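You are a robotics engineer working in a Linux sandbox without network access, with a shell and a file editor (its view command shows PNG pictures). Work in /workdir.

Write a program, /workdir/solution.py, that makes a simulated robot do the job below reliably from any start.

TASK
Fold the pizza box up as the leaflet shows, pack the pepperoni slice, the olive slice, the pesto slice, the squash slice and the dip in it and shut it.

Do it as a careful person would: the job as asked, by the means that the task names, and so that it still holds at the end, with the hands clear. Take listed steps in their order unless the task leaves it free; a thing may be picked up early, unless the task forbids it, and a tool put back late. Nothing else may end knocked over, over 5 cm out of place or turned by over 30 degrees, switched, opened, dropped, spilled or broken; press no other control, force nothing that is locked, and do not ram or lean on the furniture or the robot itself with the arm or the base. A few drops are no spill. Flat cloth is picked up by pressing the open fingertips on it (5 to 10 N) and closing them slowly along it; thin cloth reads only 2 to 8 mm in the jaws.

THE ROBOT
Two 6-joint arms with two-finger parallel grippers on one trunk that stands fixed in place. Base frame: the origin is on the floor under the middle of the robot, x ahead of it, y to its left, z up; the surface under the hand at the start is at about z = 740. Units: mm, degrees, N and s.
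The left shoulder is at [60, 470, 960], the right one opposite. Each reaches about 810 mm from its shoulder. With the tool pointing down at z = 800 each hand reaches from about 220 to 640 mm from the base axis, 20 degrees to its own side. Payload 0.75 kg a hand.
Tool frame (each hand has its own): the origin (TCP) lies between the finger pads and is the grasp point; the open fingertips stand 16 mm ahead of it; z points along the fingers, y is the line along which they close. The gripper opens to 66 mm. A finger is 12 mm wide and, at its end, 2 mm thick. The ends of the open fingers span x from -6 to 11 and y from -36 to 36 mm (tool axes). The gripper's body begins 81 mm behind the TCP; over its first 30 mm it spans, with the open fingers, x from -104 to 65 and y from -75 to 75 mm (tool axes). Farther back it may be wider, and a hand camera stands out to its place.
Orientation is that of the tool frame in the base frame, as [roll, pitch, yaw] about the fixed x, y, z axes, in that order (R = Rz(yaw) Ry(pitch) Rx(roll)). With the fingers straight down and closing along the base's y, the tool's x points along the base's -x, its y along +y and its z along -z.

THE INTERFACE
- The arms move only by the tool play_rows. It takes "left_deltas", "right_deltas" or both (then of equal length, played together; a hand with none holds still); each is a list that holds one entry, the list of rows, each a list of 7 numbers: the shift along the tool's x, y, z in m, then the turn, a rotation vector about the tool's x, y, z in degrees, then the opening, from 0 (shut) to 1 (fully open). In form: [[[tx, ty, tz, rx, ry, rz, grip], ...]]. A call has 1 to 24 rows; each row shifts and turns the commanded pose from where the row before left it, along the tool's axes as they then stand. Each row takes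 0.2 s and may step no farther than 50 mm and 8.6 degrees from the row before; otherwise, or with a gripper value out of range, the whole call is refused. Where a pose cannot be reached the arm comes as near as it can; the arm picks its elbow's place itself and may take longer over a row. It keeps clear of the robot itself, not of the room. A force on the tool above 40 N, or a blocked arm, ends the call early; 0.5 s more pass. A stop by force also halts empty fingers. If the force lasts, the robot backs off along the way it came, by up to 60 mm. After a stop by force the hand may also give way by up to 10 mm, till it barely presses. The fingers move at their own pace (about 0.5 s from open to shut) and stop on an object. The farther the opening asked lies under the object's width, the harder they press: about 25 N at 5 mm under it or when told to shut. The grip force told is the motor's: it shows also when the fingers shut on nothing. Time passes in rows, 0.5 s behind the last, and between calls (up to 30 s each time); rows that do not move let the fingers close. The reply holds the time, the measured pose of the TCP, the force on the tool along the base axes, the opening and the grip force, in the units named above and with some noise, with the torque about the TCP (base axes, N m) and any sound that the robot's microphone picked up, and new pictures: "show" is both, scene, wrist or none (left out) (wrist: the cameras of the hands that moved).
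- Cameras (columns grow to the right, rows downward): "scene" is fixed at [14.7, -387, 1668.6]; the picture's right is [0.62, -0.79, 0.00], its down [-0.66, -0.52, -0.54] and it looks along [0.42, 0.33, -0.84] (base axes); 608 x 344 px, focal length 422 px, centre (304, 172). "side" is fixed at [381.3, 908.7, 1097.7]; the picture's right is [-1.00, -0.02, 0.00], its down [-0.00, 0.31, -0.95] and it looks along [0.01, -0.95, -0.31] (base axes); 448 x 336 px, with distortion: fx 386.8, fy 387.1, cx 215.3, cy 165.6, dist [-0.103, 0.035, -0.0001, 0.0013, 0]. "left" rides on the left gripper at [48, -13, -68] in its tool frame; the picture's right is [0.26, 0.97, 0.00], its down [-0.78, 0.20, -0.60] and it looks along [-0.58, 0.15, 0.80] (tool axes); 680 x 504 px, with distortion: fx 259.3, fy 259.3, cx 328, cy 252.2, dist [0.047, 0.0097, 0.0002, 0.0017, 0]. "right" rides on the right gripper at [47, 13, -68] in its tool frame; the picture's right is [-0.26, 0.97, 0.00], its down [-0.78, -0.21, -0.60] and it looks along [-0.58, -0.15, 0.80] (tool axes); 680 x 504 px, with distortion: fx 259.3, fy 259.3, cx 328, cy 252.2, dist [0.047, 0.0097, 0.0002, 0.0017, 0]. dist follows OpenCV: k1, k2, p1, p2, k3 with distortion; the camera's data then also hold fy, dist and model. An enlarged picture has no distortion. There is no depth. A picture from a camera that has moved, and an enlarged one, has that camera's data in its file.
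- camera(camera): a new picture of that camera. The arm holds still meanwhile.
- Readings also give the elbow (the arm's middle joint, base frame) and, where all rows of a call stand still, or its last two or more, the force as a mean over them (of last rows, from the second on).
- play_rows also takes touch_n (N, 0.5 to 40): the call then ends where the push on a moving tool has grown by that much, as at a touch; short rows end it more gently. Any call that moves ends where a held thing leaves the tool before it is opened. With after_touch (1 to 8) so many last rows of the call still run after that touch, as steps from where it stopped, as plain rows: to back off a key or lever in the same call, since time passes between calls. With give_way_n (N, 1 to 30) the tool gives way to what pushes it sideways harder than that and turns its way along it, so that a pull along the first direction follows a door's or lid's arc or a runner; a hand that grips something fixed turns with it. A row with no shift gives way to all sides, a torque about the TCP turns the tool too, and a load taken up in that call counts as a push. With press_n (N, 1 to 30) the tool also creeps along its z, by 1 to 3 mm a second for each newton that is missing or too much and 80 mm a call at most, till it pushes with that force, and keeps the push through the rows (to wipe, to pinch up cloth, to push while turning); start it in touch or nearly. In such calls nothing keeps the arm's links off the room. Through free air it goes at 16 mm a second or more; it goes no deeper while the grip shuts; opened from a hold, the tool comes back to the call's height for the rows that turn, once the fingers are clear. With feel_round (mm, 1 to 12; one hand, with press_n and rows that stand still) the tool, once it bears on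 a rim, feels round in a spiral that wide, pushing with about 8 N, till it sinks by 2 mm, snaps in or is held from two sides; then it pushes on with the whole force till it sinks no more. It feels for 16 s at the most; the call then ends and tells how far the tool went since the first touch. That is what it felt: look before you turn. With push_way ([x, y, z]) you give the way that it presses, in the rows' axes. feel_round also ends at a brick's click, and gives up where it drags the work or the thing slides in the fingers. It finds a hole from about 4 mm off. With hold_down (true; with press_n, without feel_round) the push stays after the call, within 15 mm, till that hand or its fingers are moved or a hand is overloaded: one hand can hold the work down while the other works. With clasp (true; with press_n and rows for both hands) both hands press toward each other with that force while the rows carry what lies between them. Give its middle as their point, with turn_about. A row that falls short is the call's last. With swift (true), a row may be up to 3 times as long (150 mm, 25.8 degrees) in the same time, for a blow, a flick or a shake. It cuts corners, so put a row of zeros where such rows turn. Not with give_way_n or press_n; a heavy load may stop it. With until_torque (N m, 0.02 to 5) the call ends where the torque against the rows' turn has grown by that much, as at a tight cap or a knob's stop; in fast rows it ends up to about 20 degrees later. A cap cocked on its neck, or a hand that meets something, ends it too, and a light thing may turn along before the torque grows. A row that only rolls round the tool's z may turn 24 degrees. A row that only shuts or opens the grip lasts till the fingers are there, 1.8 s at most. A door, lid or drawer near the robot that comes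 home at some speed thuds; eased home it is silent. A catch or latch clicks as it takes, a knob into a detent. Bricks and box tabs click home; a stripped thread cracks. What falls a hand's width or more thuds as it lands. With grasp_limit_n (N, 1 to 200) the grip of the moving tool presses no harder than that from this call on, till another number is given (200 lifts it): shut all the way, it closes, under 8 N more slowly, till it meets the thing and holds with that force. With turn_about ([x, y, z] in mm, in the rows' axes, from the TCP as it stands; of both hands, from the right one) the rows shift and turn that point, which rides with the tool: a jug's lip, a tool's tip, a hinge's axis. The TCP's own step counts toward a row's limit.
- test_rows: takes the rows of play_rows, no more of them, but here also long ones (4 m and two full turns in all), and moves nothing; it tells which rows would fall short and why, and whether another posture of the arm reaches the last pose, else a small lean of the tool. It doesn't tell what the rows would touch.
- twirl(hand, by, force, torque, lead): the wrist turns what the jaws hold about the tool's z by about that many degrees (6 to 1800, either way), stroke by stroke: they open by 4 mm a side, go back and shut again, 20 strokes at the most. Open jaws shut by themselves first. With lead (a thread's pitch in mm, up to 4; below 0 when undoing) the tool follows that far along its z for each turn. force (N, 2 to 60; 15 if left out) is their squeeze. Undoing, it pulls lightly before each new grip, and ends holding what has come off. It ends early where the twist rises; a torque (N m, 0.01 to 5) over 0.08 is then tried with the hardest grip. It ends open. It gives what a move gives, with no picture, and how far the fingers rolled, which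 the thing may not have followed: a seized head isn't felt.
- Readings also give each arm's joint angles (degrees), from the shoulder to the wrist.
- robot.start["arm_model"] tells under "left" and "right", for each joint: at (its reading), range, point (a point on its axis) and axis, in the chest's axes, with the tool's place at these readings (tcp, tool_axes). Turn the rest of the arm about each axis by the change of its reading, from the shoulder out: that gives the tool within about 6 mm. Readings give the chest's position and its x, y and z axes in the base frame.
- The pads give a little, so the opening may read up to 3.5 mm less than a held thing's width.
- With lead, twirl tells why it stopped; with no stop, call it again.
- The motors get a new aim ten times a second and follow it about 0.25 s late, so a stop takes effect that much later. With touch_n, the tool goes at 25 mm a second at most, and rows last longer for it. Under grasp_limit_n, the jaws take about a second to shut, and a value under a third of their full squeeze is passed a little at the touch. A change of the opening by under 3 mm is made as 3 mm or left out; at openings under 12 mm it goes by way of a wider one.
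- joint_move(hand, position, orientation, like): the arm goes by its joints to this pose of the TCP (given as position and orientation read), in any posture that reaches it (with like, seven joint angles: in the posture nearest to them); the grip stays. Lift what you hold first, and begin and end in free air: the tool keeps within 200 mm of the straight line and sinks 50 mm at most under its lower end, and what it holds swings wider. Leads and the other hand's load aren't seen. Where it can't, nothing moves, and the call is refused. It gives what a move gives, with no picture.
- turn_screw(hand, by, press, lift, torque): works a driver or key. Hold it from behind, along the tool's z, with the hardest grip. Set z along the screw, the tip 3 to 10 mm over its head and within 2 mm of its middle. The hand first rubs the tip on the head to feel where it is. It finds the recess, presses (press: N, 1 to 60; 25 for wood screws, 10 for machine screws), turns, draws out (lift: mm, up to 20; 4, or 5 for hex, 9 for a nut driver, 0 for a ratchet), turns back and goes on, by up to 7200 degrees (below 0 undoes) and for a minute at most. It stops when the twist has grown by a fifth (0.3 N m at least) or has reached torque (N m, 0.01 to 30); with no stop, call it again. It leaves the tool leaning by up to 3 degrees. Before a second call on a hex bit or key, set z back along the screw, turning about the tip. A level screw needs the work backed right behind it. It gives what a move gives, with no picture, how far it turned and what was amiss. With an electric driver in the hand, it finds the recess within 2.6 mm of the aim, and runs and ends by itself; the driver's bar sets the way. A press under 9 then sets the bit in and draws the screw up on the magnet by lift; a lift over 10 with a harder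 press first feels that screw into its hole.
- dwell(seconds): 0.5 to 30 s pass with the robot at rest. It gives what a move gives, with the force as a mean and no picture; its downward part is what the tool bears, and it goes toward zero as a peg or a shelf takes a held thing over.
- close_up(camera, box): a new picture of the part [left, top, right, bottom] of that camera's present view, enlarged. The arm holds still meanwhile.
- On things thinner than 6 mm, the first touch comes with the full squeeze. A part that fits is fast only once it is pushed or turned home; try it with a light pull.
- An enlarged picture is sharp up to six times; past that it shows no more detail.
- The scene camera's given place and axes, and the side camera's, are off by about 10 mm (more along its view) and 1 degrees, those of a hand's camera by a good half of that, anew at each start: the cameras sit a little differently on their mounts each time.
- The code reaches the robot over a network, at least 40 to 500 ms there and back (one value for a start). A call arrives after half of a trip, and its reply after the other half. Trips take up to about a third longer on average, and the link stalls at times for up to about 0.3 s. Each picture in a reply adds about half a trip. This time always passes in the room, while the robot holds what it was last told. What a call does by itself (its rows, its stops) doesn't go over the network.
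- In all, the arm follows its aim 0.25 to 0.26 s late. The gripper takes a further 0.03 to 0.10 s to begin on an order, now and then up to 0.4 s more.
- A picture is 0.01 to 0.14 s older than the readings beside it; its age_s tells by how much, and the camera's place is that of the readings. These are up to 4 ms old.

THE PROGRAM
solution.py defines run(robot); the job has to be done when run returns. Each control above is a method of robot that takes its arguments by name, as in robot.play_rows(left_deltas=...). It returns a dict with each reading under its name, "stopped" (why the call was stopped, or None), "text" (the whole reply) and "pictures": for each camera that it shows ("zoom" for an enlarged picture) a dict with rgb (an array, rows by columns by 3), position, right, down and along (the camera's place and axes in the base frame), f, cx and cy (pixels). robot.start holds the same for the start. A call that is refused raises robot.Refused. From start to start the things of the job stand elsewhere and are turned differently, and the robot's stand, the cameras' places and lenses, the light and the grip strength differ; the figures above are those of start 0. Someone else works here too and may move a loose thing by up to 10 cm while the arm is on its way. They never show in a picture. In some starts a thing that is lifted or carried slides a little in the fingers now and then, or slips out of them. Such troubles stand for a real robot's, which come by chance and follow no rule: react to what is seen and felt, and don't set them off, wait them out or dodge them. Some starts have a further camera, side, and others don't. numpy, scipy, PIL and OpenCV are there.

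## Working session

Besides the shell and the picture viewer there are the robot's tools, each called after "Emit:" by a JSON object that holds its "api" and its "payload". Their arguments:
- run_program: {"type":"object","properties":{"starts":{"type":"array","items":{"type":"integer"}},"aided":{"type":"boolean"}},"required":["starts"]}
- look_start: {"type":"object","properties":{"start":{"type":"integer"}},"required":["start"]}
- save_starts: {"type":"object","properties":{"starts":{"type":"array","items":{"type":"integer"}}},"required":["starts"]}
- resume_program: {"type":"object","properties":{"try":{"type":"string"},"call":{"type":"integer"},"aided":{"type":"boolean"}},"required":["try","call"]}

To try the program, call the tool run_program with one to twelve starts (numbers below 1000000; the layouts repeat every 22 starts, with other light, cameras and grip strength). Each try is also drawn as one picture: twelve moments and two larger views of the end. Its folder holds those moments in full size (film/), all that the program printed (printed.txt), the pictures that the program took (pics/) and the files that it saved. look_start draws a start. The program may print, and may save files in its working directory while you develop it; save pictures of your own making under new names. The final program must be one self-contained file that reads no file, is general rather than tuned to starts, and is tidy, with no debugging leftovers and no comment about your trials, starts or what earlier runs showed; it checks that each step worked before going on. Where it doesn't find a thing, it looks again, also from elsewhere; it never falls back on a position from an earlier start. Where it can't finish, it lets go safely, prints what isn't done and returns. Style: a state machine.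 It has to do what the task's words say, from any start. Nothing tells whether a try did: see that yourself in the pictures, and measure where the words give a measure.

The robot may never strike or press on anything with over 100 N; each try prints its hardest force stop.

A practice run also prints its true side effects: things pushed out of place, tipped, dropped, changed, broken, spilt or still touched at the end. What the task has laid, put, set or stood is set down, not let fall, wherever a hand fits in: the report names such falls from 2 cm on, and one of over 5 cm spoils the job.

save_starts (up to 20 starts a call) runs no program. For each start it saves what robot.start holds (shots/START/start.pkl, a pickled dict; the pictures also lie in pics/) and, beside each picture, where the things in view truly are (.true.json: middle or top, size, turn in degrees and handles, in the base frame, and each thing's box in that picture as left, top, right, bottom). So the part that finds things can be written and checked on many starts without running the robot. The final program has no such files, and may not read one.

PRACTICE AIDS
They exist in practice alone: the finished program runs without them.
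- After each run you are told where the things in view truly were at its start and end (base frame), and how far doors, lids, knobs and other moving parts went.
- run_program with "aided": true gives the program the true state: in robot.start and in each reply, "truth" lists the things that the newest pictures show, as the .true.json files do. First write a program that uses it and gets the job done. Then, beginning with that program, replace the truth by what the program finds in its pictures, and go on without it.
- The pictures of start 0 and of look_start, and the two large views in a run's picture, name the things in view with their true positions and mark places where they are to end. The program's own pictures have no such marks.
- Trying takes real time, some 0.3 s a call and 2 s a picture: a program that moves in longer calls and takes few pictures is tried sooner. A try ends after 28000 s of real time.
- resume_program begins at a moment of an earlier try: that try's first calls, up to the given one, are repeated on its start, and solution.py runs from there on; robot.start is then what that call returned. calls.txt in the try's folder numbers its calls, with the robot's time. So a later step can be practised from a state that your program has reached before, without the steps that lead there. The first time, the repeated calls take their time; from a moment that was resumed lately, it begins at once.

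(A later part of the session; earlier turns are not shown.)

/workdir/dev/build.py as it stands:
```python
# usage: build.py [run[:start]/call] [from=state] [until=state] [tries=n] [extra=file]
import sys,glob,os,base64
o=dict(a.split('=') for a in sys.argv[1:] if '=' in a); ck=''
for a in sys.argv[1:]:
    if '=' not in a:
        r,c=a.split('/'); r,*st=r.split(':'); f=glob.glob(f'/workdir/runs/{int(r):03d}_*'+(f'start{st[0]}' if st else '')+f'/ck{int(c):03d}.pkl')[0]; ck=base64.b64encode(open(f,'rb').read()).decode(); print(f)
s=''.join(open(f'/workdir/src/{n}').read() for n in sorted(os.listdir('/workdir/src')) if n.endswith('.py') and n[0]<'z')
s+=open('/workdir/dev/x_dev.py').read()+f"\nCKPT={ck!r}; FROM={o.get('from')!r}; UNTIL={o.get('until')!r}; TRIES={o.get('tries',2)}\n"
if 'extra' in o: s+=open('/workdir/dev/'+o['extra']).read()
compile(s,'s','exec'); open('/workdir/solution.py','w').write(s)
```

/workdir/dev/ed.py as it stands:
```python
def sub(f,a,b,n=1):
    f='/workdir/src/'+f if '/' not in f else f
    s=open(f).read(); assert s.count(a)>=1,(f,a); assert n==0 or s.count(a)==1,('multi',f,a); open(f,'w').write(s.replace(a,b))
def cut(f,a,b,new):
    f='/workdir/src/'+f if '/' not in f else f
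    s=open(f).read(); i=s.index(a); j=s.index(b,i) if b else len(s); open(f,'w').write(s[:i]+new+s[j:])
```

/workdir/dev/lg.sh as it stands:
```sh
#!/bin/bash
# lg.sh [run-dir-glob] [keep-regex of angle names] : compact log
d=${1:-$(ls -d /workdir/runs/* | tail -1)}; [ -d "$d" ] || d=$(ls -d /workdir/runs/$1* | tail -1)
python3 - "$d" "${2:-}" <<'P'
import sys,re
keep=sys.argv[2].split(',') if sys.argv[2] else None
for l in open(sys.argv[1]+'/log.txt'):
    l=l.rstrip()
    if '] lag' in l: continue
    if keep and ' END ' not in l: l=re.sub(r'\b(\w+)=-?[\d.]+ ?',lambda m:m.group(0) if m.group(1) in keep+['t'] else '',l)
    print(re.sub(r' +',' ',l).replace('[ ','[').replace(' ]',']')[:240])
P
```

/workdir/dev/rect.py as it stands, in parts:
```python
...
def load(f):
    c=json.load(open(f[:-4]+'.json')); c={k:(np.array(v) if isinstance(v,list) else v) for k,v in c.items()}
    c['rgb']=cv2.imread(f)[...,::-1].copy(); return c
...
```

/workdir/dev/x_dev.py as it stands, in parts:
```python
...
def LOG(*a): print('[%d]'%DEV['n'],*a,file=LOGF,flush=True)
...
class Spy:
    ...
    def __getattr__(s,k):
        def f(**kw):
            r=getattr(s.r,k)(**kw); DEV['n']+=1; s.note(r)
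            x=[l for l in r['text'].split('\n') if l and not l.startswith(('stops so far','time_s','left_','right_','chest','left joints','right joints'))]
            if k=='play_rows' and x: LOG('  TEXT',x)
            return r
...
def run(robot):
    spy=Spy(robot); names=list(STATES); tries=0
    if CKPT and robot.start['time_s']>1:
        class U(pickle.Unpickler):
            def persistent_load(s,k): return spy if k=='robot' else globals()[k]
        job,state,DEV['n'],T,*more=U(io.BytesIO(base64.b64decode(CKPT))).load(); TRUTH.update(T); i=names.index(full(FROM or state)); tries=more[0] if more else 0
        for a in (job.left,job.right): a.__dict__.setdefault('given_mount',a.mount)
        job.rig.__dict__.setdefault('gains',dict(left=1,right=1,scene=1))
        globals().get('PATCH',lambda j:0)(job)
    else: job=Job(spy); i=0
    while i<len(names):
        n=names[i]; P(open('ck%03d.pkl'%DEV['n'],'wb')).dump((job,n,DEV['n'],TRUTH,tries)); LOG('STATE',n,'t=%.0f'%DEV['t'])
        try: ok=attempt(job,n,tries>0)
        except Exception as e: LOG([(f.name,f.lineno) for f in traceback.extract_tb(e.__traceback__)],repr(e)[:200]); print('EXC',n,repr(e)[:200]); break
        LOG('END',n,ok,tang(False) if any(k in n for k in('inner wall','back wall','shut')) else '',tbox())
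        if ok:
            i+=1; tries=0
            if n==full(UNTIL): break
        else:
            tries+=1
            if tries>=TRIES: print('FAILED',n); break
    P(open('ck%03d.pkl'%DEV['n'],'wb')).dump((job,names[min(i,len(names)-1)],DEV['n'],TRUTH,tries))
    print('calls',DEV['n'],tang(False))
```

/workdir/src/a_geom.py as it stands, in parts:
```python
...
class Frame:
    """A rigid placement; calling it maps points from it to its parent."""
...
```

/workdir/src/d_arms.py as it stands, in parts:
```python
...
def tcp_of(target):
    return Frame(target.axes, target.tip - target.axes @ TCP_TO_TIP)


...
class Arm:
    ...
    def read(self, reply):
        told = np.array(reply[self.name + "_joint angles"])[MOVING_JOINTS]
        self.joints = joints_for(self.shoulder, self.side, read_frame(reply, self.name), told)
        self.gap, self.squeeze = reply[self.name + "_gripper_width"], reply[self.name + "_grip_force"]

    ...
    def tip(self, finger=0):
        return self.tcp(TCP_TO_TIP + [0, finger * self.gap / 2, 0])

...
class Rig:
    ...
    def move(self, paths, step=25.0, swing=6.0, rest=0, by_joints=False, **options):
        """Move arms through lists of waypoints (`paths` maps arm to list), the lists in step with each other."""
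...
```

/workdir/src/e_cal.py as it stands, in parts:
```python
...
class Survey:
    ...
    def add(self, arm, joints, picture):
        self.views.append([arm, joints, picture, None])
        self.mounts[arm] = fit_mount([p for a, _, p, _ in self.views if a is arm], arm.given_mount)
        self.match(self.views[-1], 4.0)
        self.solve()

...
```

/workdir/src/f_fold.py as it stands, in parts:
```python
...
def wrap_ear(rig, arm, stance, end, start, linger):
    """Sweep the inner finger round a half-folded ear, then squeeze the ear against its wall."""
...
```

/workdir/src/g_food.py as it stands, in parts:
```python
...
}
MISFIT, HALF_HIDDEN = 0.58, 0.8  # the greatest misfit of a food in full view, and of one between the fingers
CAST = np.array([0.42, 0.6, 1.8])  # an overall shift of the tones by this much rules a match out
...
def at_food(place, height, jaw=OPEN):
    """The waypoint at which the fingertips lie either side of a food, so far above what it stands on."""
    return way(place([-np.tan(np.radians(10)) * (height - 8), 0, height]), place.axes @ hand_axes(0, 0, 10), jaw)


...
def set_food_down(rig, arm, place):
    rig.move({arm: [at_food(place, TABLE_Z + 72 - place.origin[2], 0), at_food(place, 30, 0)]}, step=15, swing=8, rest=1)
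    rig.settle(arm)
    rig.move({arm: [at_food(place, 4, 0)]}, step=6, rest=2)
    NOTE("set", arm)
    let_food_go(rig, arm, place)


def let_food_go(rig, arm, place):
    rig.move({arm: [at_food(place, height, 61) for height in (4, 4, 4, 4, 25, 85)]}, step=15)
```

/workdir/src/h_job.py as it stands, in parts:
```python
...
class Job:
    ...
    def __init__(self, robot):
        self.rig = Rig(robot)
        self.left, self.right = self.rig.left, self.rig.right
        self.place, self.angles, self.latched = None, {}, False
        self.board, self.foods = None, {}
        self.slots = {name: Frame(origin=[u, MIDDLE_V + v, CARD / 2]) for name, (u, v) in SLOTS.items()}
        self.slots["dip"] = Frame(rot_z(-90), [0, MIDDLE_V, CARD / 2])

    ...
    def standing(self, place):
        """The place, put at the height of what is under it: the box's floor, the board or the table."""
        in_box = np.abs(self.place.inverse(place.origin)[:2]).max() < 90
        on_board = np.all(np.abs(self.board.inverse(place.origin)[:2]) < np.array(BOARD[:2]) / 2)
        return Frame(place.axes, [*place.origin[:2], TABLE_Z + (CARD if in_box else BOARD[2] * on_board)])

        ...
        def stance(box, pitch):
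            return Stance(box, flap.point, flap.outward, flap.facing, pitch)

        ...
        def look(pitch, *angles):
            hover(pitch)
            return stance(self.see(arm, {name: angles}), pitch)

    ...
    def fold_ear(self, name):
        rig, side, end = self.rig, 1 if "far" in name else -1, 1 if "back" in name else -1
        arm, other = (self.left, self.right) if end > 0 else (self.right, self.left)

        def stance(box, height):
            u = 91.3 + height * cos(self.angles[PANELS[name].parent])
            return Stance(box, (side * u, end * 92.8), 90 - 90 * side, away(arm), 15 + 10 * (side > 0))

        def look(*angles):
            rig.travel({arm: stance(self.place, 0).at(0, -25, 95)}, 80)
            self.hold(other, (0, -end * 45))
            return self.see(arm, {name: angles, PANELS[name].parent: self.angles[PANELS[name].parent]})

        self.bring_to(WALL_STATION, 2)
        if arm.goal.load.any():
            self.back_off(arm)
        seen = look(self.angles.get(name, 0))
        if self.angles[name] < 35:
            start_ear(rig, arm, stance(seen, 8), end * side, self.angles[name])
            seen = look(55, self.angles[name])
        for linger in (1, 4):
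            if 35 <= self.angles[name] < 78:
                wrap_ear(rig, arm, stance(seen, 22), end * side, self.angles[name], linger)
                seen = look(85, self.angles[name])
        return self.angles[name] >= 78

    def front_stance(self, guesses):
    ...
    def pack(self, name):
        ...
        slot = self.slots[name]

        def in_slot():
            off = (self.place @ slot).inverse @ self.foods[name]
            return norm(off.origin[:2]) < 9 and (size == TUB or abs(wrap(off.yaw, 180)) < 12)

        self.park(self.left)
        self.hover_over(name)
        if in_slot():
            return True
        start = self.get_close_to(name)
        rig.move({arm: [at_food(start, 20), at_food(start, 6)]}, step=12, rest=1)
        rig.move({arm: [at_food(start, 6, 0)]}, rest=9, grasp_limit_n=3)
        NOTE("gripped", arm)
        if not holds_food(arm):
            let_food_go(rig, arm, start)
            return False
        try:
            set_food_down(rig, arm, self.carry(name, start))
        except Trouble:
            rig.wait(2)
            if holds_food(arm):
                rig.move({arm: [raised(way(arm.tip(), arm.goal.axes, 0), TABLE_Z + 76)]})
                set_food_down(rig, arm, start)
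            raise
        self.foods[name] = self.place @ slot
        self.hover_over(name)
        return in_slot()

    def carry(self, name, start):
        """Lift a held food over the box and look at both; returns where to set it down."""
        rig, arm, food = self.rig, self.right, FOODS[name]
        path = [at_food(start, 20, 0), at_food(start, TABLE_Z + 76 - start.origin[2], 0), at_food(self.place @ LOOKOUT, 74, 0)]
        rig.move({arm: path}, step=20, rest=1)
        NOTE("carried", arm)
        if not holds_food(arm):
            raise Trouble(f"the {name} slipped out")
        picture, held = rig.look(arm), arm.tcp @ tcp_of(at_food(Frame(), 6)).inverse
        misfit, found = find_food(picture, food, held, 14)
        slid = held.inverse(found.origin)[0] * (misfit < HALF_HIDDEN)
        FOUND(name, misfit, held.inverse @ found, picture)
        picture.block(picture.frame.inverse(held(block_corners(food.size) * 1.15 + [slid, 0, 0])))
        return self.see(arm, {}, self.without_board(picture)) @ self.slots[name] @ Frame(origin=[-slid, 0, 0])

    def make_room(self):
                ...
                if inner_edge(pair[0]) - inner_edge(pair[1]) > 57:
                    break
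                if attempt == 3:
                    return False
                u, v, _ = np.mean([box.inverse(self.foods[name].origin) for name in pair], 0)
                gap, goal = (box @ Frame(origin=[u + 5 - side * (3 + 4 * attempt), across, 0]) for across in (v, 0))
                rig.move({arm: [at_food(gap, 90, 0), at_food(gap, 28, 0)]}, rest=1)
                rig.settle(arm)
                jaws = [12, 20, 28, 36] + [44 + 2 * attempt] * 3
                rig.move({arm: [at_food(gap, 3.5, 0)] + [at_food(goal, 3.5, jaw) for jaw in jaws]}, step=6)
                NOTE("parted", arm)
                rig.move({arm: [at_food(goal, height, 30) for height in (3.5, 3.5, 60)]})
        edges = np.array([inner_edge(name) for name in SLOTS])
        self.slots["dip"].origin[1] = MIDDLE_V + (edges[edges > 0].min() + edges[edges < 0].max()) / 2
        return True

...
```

```bash
cd /workdir; python3 - <<'E'
import glob,re
for d in sorted(glob.glob('runs/0[56][891]_*')):
    if not d[5:8] in('059','061'): continue
    t=open(d+'/log.txt').read(); f=lambda k:' '.join('%s/%s'%(m[0].split()[2],m[1].split()[2]) for m in re.findall(k+r' \[[^\]]*\] miss \[([^\]]*)\] gap [\d. ]* F \[([^\]]*)\]',t))
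    z=[float(m.split()[2]) for m in re.findall(r'scan o \[([^\]]*)\]',t)]
    c=re.findall(r'carried \[[^\]]* ([\d.]+) *\].*\n.*T \[[^\]]* ([\d.]+)\]',t)
    if 'parted' in t: print(d[5:],'set',f('set'),'| part',f('parted'),'| tip-slice',[round(float(a)-float(b),1) for a,b in c])
E
```

```text
059_start1 set 1.5/5. 2.2/3. 0.9/4. 1.1/4. 1.5/8. | part 2.2/1. 1.5/-4. | tip-slice [-2.4, -3.4, -3.6, -3.3, -4.7]
059_start19 set 2.2/6. 0.7/4. 2./4. 2./6. | part 0.8/-2. | tip-slice [-2.1, -0.7, -1.9, -2.6]
059_start2 set 0.2/4. 0.2/4. 1.2/5. 2.6/8. 1.2/6. | part 3.2/3. 1.7/-2. 2.5/-1. | tip-slice [-3.6, -4.8, -2.0, 0.0, -3.3]
059_start4 set 2./4. 1./6. 2.3/5. 2.1/5. 1.3/6. | part 4.2/2. -2.4/-1. 1.6/-1. | tip-slice [-1.9, -2.9, -0.7, -2.0, -4.3]
061_start25 set 1.9/6. 0.8/6. 1.8/6. 2.6/6. | part 3.4/4. 1.8/5. | tip-slice [-1.5, -3.1, 3.1, -2.2, -3.2]
061_start28 set 1.2/4. 1.7/7. 1.7/5. 2.4/8. 2.6/6. | part 2.4/0. 3.9/1. | tip-slice [-2.9, -2.0, -2.9, -1.3, -2.7]
061_start31 set 1./5. 1.3/4. 1.8/4. 1.7/4. 1.2/6. | part 4.7/2. 4./1. | tip-slice [-2.4, -3.8, -1.4, -1.9, -4.8]
061_start32 set 0.4/7. 1.9/9. 1.3/5. 1./8. 0.8/5. | part 3./1. 2.8/3. | tip-slice [-3.6, -1.5, -2.8, -2.4, -5.0]
061_start35 set 2.6/6. 5.6/6. 3.7/6. 4.5/9. 4.1/8. | part 1.8/-4. 1.4/-2. | tip-slice [0.5, 8.8, 1.3, 2.9, 1.1]
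061_start37 set 1.3/6. 1.5/6. 1.2/6. 1.9/7. 2.4/6. | part 3.8/2. 3.3/3. | tip-slice [2.8, -3.6, -3.3, -2.5, -4.1]
```

```bash
cd /workdir; python3 - <<'E'
import glob,re
for d in sorted(glob.glob('runs/061_*')):
    t=open(d+'/log.txt').read()
    if 'STATE raise the back' not in t: continue
    t=t[t.index('END fold the near back ear'):t.index('END raise the back')]
    for k in('nbe','fbe'):
        v=[(m[1],m[2],m[3]) for m in re.finditer(r'\[(\d+)\] +see (\w) [^|\n]*\b'+k+r'=(\d+)',t)]
        if d.endswith(('33','32','25')): print(d[-7:],k,' '.join(b+c for a,b,c in v),'T',re.findall(k+r'=([\d.]+)',t.split('END tuck')[1].split('\n')[0]))
E
dev/lg.sh runs/061_start33 fbe,nbe | sed -n '/END fold the near back/,/END fold the far front/p' | head -6 | cut -c1-150
```

```text
start25 nbe r89 r89 r89 r89 r89 r89 r89 r89 r89 l88 r88 l88 l88 l88 l88 l87 l87 l87 l86 l86 l85 l85 l85 l85 l85 l85 l85 l85 l85 l85 l85 l85 T ['84']
start25 fbe r86 r86 r86 r86 r86 r86 r86 r86 r86 l86 r86 l86 l85 l85 l85 l85 l85 l85 l85 l85 l85 l85 l85 l85 l85 l85 l85 l85 l85 l85 l85 l85 T ['84.2']
start32 nbe r88 r88 r88 r88 r88 r88 r88 r88 r88 l87 r87 l87 l87 l87 l87 l86 l86 l86 l85 l85 l85 l85 l85 l85 l85 l85 l85 l85 l85 l85 l85 l85 l85 T ['83.6']
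start32 fbe r86 r86 r86 r86 r86 r86 r86 r86 r86 l86 r86 l86 l85 l85 l85 l86 l86 l86 l86 l86 l86 l86 l85 l85 l85 l85 l85 l85 l85 l85 l85 l85 l84 T ['85']
start33 nbe l83 l83 r83 r83 r83 r83 r83 r83 r83 l83 r83 r83 l81 r81 l81 l81 l81 l81 l81 l81 l81 l80 l80 l79 l79 l79 l79 l79 l79 l79 l79 l79 l79 l79 l79 l79 l79 l79 T ['79']
start33 fbe l88 l88 r88 r88 r88 r88 r88 r88 r88 l86 r86 r86 l86 r86 l86 l84 l84 l84 l84 l84 l84 l84 l84 l84 l84 l84 l83 l83 l83 l83 l83 l83 l83 l83 l83 l83 l83 l83 T ['82']
[170] END fold the near back ear True ([382.0, 61.0], 8.0, 0)
[170] STATE fold the far front ear t=368
[172] see l 123 142 [385.8 59.8] 8.4 nbe=83 fbe=88 | T ([381.0, 61.0], 8.0, 0) nbe=79.1 fbe=86.7
[175] slid [408.4 327.9 743.8] miss [8.4 2.9 -0.6] gap 2.5 1.9 F [-14. -1. 15.] | 
[175] slid [396.1 -104.8 744.] miss [-3.9 -4.8 -0.4] gap 1.3 0.0 F [10. 2. 8.] | 
[178] see l 141 141 [397.6 67.9] 0.6 nbe=83 fbe=88 | T ([392.0, 69.0], 0.0, 0) nbe=79.1 fbe=86.6
```

```bash
cd /workdir/dev; cat > e1.py <<'E'
from ed import *
sub('h_job.py','''        for linger in (1, 4):
            if 35 <= self.angles[name] < 78:
                wrap_ear(rig, arm, stance(seen, 22), end * side, self.angles[name], linger)
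                seen = look(85, self.angles[name])
        return self.angles[name] >= 78
''','''        least, lingers = (87, (4, 4)) if end > 0 else (80, (1, 4))
        for linger in lingers:
            if 35 <= self.angles[name] < least:
                wrap_ear(rig, arm, stance(seen, 22), end * side, self.angles[name], linger)
                seen = look(least + 2, self.angles[name])
        return self.angles[name] >= least - 2
''')
sub('h_job.py','self.board, self.foods = None, {}','self.board, self.foods, self.set_down = None, {}, set()')
sub('h_job.py','''        if in_slot():
            return True
        start = self.get_close_to''','''        if name in self.set_down and in_slot():
            return True
        self.set_down.discard(name)
        start = self.get_close_to''')
sub('h_job.py','''                set_food_down(rig, arm, start)
            raise
        self.foods[name] = self.place @ slot
''','''                set_food_down(rig, arm, start)
            else:
                self.foods[name] = self.standing(Frame(origin=arm.tip()))
            raise
        self.set_down.add(name)
        self.foods[name] = self.place @ slot
''')
sub('../dev/x_dev.py',"        globals().get('PATCH'","        job.__dict__.setdefault('set_down',set())\n        globals().get('PATCH'")
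sub('../dev/x_dev.py',"if k=='play_rows' and x: LOG('  TEXT',x)","if k=='play_rows' and x: LOG('  TEXT',x,[(r[h+'_position'],r[h+'_ft_force'],r[h+'_gripper_width']) for h in('left','right') if h+'_deltas' in kw])")
E
python3 e1.py; python3 build.py 61:25/397 tries=3 until="pesto slice"
```

```text
/workdir/runs/061_start25/ck397.pkl
```

Emit:
{"api": "resume_program", "payload": {"try": "061_start25", "call": 397, "aided": true}}

```text
start 25: the program ran to its end; ended at 851 s after 21 calls; force stops 0; side effects: none; picture: runs/063_start25/film.png
truly, at the start (base frame, mm): pizza box middle [412.0, 37.0, 741.0], turned 38.0 degrees; pepperoni slice middle [337.0, -290.0, 759.0], turned -86.0 degrees; pizza box inside top [411.0, 38.0, 742.0], turned 38.0 degrees; olive slice middle [347.0, -379.0, 759.0], turned -85.0 degrees; pesto slice middle [445.0, -279.0, 759.0], turned -81.0 degrees; squash slice middle [454.0, -368.0, 759.0], turned -85.0 degrees; dip middle [551.0, -313.0, 760.0], turned -84.0 degrees; pizza box left side middle [321.0, -36.0, 741.0], turned to 0.0 degrees (shut 90.0, open 0.0); pizza box left back ear middle [246.0, 59.0, 741.0], turned to 0.0 degrees (shut 90.0, open 0.0); serving board middle [446.0, -324.0, 745.0], turned -84.0 degrees; pizza box left front ear middle [397.0, -131.0, 741.0], turned to -0.0 degrees (shut 90.0, open 0.0); pizza box back wall middle [337.0, 132.0, 741.0], turned to -0.0 degrees (shut 90.0, open 0.0); pizza box front wall middle [487.0, -58.0, 741.0], turned to -0.0 degrees (shut 90.0, open 0.0); pizza box left lid wing middle [178.0, 159.0, 741.0], turned to 0.0 degrees (shut 90.0, open 0.0); pizza box wall top middle [505.0, -80.0, 741.0], turned to -0.0 degrees (shut 90.0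, open 0.0); pizza box inner wall middle [522.0, -102.0, 741.0], turned to -0.0 degrees (shut 90.0, open 0.0)
truly, at the end (base frame, mm): pizza box middle [399.0, -82.0, 741.0], turned 1.0 degrees; pepperoni slice middle [358.0, -43.0, 751.0], turned -89.0 degrees; pizza box inside top [399.0, -81.0, 742.0], turned 1.0 degrees; olive slice middle [357.0, -117.0, 751.0], turned -89.0 degrees; pesto slice middle [436.0, -38.0, 751.0], turned -89.0 degrees; squash slice middle [454.0, -368.0, 759.0], turned -85.0 degrees; dip middle [551.0, -313.0, 760.0], turned -84.0 degrees; pizza box right back ear middle [461.0, 14.0, 767.0], turned to 86.2 degrees (shut 90.0, open 0.0); pizza box right side middle [491.0, -80.0, 767.0], turned to 89.3 degrees (shut 90.0, open 0.0); pizza box back wall middle [396.0, 36.0, 752.0], turned to 26.2 degrees (shut 90.0, open 0.0); pizza box left back ear middle [333.0, 9.0, 766.0], turned to 89.2 degrees (shut 90.0, open 0.0); pizza box left side middle [308.0, -84.0, 767.0], turned to 89.8 degrees (shut 90.0, open 0.0); pizza box wall top middle [401.0, -175.0, 792.0], turned to 90.9 degrees (shut 90.0, open 0.0); pizza box inner wall middle [401.0, -172.0, 767.0], turned to 88.2 degrees (shut 90.0, open 0.0); pizza box lid flap middle [392.0, 216.0, 872.0], turned to 70.0 degrees (shut 90.0, open 0.0); pizza box front wall middle [401.0, -178.0, 767.0], turned to 89.4 degrees (shut 90.0, open 0.0)
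truly, parts that move: pizza box left side turns from 90 (shut) to 0 (open) degrees: 0 at the start, 0 to 137.2 on the way, 89.8 at the end; pizza box left back ear turns from 90 (shut) to 0 (open) degrees: 0 at the start, -2.9 to 169.3 on the way, 89.2 at the end; pizza box left front ear turns from 90 (shut) to 0 (open) degrees: -0 at the start, -2.9 to 166.8 on the way, 89.6 at the end; pizza box back wall turns from 90 (shut) to 0 (open) degrees: -0 at the start, -1.1 to 26.2 on the way, 26.2 at the end; pizza box front wall turns from 90 (shut) to 0 (open) degrees: -0 at the start, -0.1 to 90.6 on the way, 89.4 at the end; pizza box left lid wing turns from 90 (shut) to 0 (open) degrees: 0 at the start, 0 to 172 on the way, 88.3 at the end; pizza box wall top turns from 90 (shut) to 0 (open) degrees: -0 at the start, -0.2 to 91.9 on the way, 90.9 at the end; pizza box inner wall turns from 90 (shut) to 0 (open) degrees: -0 at the start, -0 to 110 on the way, 88.2 at the end
calls 418 ns=89.8 wt=90.9 nfe=89.6 iw=88.2 fw=89.4 nbe=89.2 lf=70 ffe=89.6 fs=89.3 bw=26.2 ng=88.3 lid=2.4 fbe=86.2 fg=90.7
```

```bash
cd /workdir; dev/lg.sh runs/063_start25 x | sed -n '5,12p' | cut -c1-150; cd dev; python3 build.py 61:25/412 tries=3 until="pesto slice"
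```

```text
[406] close [441.8 -276. 780.5] miss [0.2 0.4 0.5] gap 65.3 0.1 F [4. 2. 4.] | 
[408] gripped [447.9 -275.4 757.4] miss [2. 0.3 1.4] gap 46.2 2.8 F [-3. -3. 3.] | 
[409] carried [345.7 -114. 816.] miss [-0.7 -3.4 -0.4] gap 46.2 2.4 F [-7. -11. 1.] | 
[410] food pesto slice 0.67 [-5.3 -0.4 -0.] 1 | T [343.0, -117.0, 814.0] -89.0 2
[410] see r 70 70 [401.1 -79.1] 1.7 | T ([399.0, -82.0], 1.0, 0) 
[415] set [439.1 -34. 752.3] miss [-2.1 4.1 5.1] gap 46.2 2.2 F [-10. -12. 6.] | 
[418] food pesto slice 0.17 [437.5 -34. 742.4] 2 | T [436.0, -38.0, 751.0] -89.0 0
[418] END pack the pesto slice True ([399.0, -82.0], 1.0, 0)
/workdir/runs/061_start25/ck412.pkl
```

Emit:
{"api": "resume_program", "payload": {"try": "061_start25", "call": 412, "aided": true}}

```text
start 25: the program ran to its end; ended at 898 s after 32 calls; force stops 0; side effects: none; picture: runs/064_start25/film.png
truly, at the start (base frame, mm): pizza box middle [412.0, 37.0, 741.0], turned 38.0 degrees; pepperoni slice middle [337.0, -290.0, 759.0], turned -86.0 degrees; pizza box inside top [411.0, 38.0, 742.0], turned 38.0 degrees; olive slice middle [347.0, -379.0, 759.0], turned -85.0 degrees; pesto slice middle [445.0, -279.0, 759.0], turned -81.0 degrees; squash slice middle [454.0, -368.0, 759.0], turned -85.0 degrees; dip middle [551.0, -313.0, 760.0], turned -84.0 degrees; pizza box left side middle [321.0, -36.0, 741.0], turned to 0.0 degrees (shut 90.0, open 0.0); pizza box left back ear middle [246.0, 59.0, 741.0], turned to 0.0 degrees (shut 90.0, open 0.0); serving board middle [446.0, -324.0, 745.0], turned -84.0 degrees; pizza box left front ear middle [397.0, -131.0, 741.0], turned to -0.0 degrees (shut 90.0, open 0.0); pizza box back wall middle [337.0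, 132.0, 741.0], turned to -0.0 degrees (shut 90.0, open 0.0); pizza box front wall middle [487.0, -58.0, 741.0], turned to -0.0 degrees (shut 90.0, open 0.0); pizza box left lid wing middle [178.0, 159.0, 741.0], turned to 0.0 degrees (shut 90.0, open 0.0); pizza box wall top middle [505.0, -80.0, 741.0], turned to -0.0 degrees (shut 90.0, open 0.0); pizza box inner wall middle [522.0, -102.0, 741.0], turned to -0.0 degrees (shut 90.0, open 0.0)
truly, at the end (base frame, mm): pizza box middle [399.0, -82.0, 741.0], turned 1.0 degrees; pepperoni slice middle [358.0, -43.0, 751.0], turned -89.0 degrees; pizza box inside top [399.0, -81.0, 742.0], turned 1.0 degrees; olive slice middle [357.0, -117.0, 751.0], turned -89.0 degrees; pesto slice middle [435.0, -40.0, 751.0], turned -89.0 degrees; squash slice middle [454.0, -368.0, 759.0], turned -85.0 degrees; dip middle [551.0, -313.0, 760.0], turned -84.0 degrees; pizza box right back ear middle [461.0, 14.0, 767.0], turned to 86.2 degrees (shut 90.0, open 0.0); pizza box right side middle [491.0, -80.0, 767.0], turned to 89.3 degrees (shut 90.0, open 0.0); pizza box back wall middle [396.0, 36.0, 752.0], turned to 26.2 degrees (shut 90.0, open 0.0); pizza box left back ear middle [333.0, 9.0, 766.0], turned to 89.2 degrees (shut 90.0, open 0.0); pizza box left side middle [308.0, -84.0, 767.0], turned to 89.8 degrees (shut 90.0, open 0.0); pizza box wall top middle [401.0, -175.0, 792.0], turned to 90.9 degrees (shut 90.0, open 0.0); pizza box lid flap middle [392.0, 216.0, 872.0], turned to 70.0 degrees (shut 90.0, open 0.0); pizza box inner wall middle [401.0, -172.0, 767.0], turned to 88.2 degrees (shut 90.0, open 0.0); pizza box front wall middle [401.0, -178.0, 767.0], turned to 89.4 degrees (shut 90.0, open 0.0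)
truly, parts that move: pizza box left side turns from 90 (shut) to 0 (open) degrees: 0 at the start, 0 to 89.8 on the way, 89.8 at the end; pizza box left back ear turns from 90 (shut) to 0 (open) degrees: 0 at the start, 0 to 89.2 on the way, 89.2 at the end; pizza box left front ear turns from 90 (shut) to 0 (open) degrees: -0 at the start, -0 to 89.6 on the way, 89.6 at the end; pizza box back wall turns from 90 (shut) to 0 (open) degrees: -0 at the start, -0 to 26.2 on the way, 26.2 at the end; pizza box front wall turns from 90 (shut) to 0 (open) degrees: -0 at the start, -0 to 89.4 on the way, 89.4 at the end; pizza box left lid wing turns from 90 (shut) to 0 (open) degrees: 0 at the start, 0 to 88.3 on the way, 88.3 at the end; pizza box wall top turns from 90 (shut) to 0 (open) degrees: -0 at the start, -0 to 90.9 on the way, 90.9 at the end; pizza box inner wall turns from 90 (shut) to 0 (open) degrees: -0 at the start, -0 to 88.2 on the way, 88.2 at the end
calls 444 fbe=86.2 fs=89.3 bw=26.2 nbe=89.2 iw=88.2 ns=89.8 wt=90.9 fw=89.4 lf=70 nfe=89.6 ng=88.3 lid=2.4 fg=90.7 ffe=89.6
```

```bash
cd /workdir/dev; cat > e1.py <<'E'
from ed import *
sub('h_job.py','[at_food(start, 20), at_food(start, 6)]','[at_food(start, 18), at_food(start, GRIP_HEIGHT)]')
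sub('h_job.py','[at_food(start, 6, 0)]','[at_food(start, GRIP_HEIGHT, 0)]')
sub('h_job.py','tcp_of(at_food(Frame(), 6))','tcp_of(at_food(Frame(), GRIP_HEIGHT))')
sub('h_job.py','''jaws = [12, 20, 28, 36] + [44 + 2 * attempt] * 3
                rig.move({arm: [at_food(gap, 3.5, 0)] + [at_food(goal, 3.5, jaw) for jaw in jaws]}, step=6)''','''jaws = [12, 20, 28, 36] + [45 + 2 * attempt] * 3
                rig.move({arm: [at_food(gap, 4.5, 0)] + [at_food(goal, 4.5, jaw) for jaw in jaws]}, step=6)''')
sub('h_job.py','for height in (3.5, 3.5, 60)','for height in (4.5, 4.5, 60)')
sub('g_food.py','MISFIT, HALF','GRIP_HEIGHT = 4.5\nMISFIT, HALF')
sub('g_food.py','[at_food(place, 4, 0)]','[at_food(place, GRIP_HEIGHT - 1.5, 0)]')
sub('g_food.py','for height in (4, 4, 4, 4, 25, 85)','for height in [GRIP_HEIGHT - 1.5] * 4 + [25, 85]')
E
python3 e1.py; python3 build.py tries=4; python3 - <<'E'
import json
for t in [v for v in json.load(open('/workdir/shots/0/pics/000_scene.true.json')).values() if isinstance(v,list)][0]:
    if 'slice' in t['name'] or 'dip' in t['name']: print(t['name'],t.get('size'))
E
```

```text
pepperoni slice [52.0, 70.0, 18.0]
olive slice [52.0, 70.0, 18.0]
pesto slice [52.0, 70.0, 18.0]
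squash slice [52.0, 70.0, 18.0]
dip [51.0, 51.0, 21.0]
```

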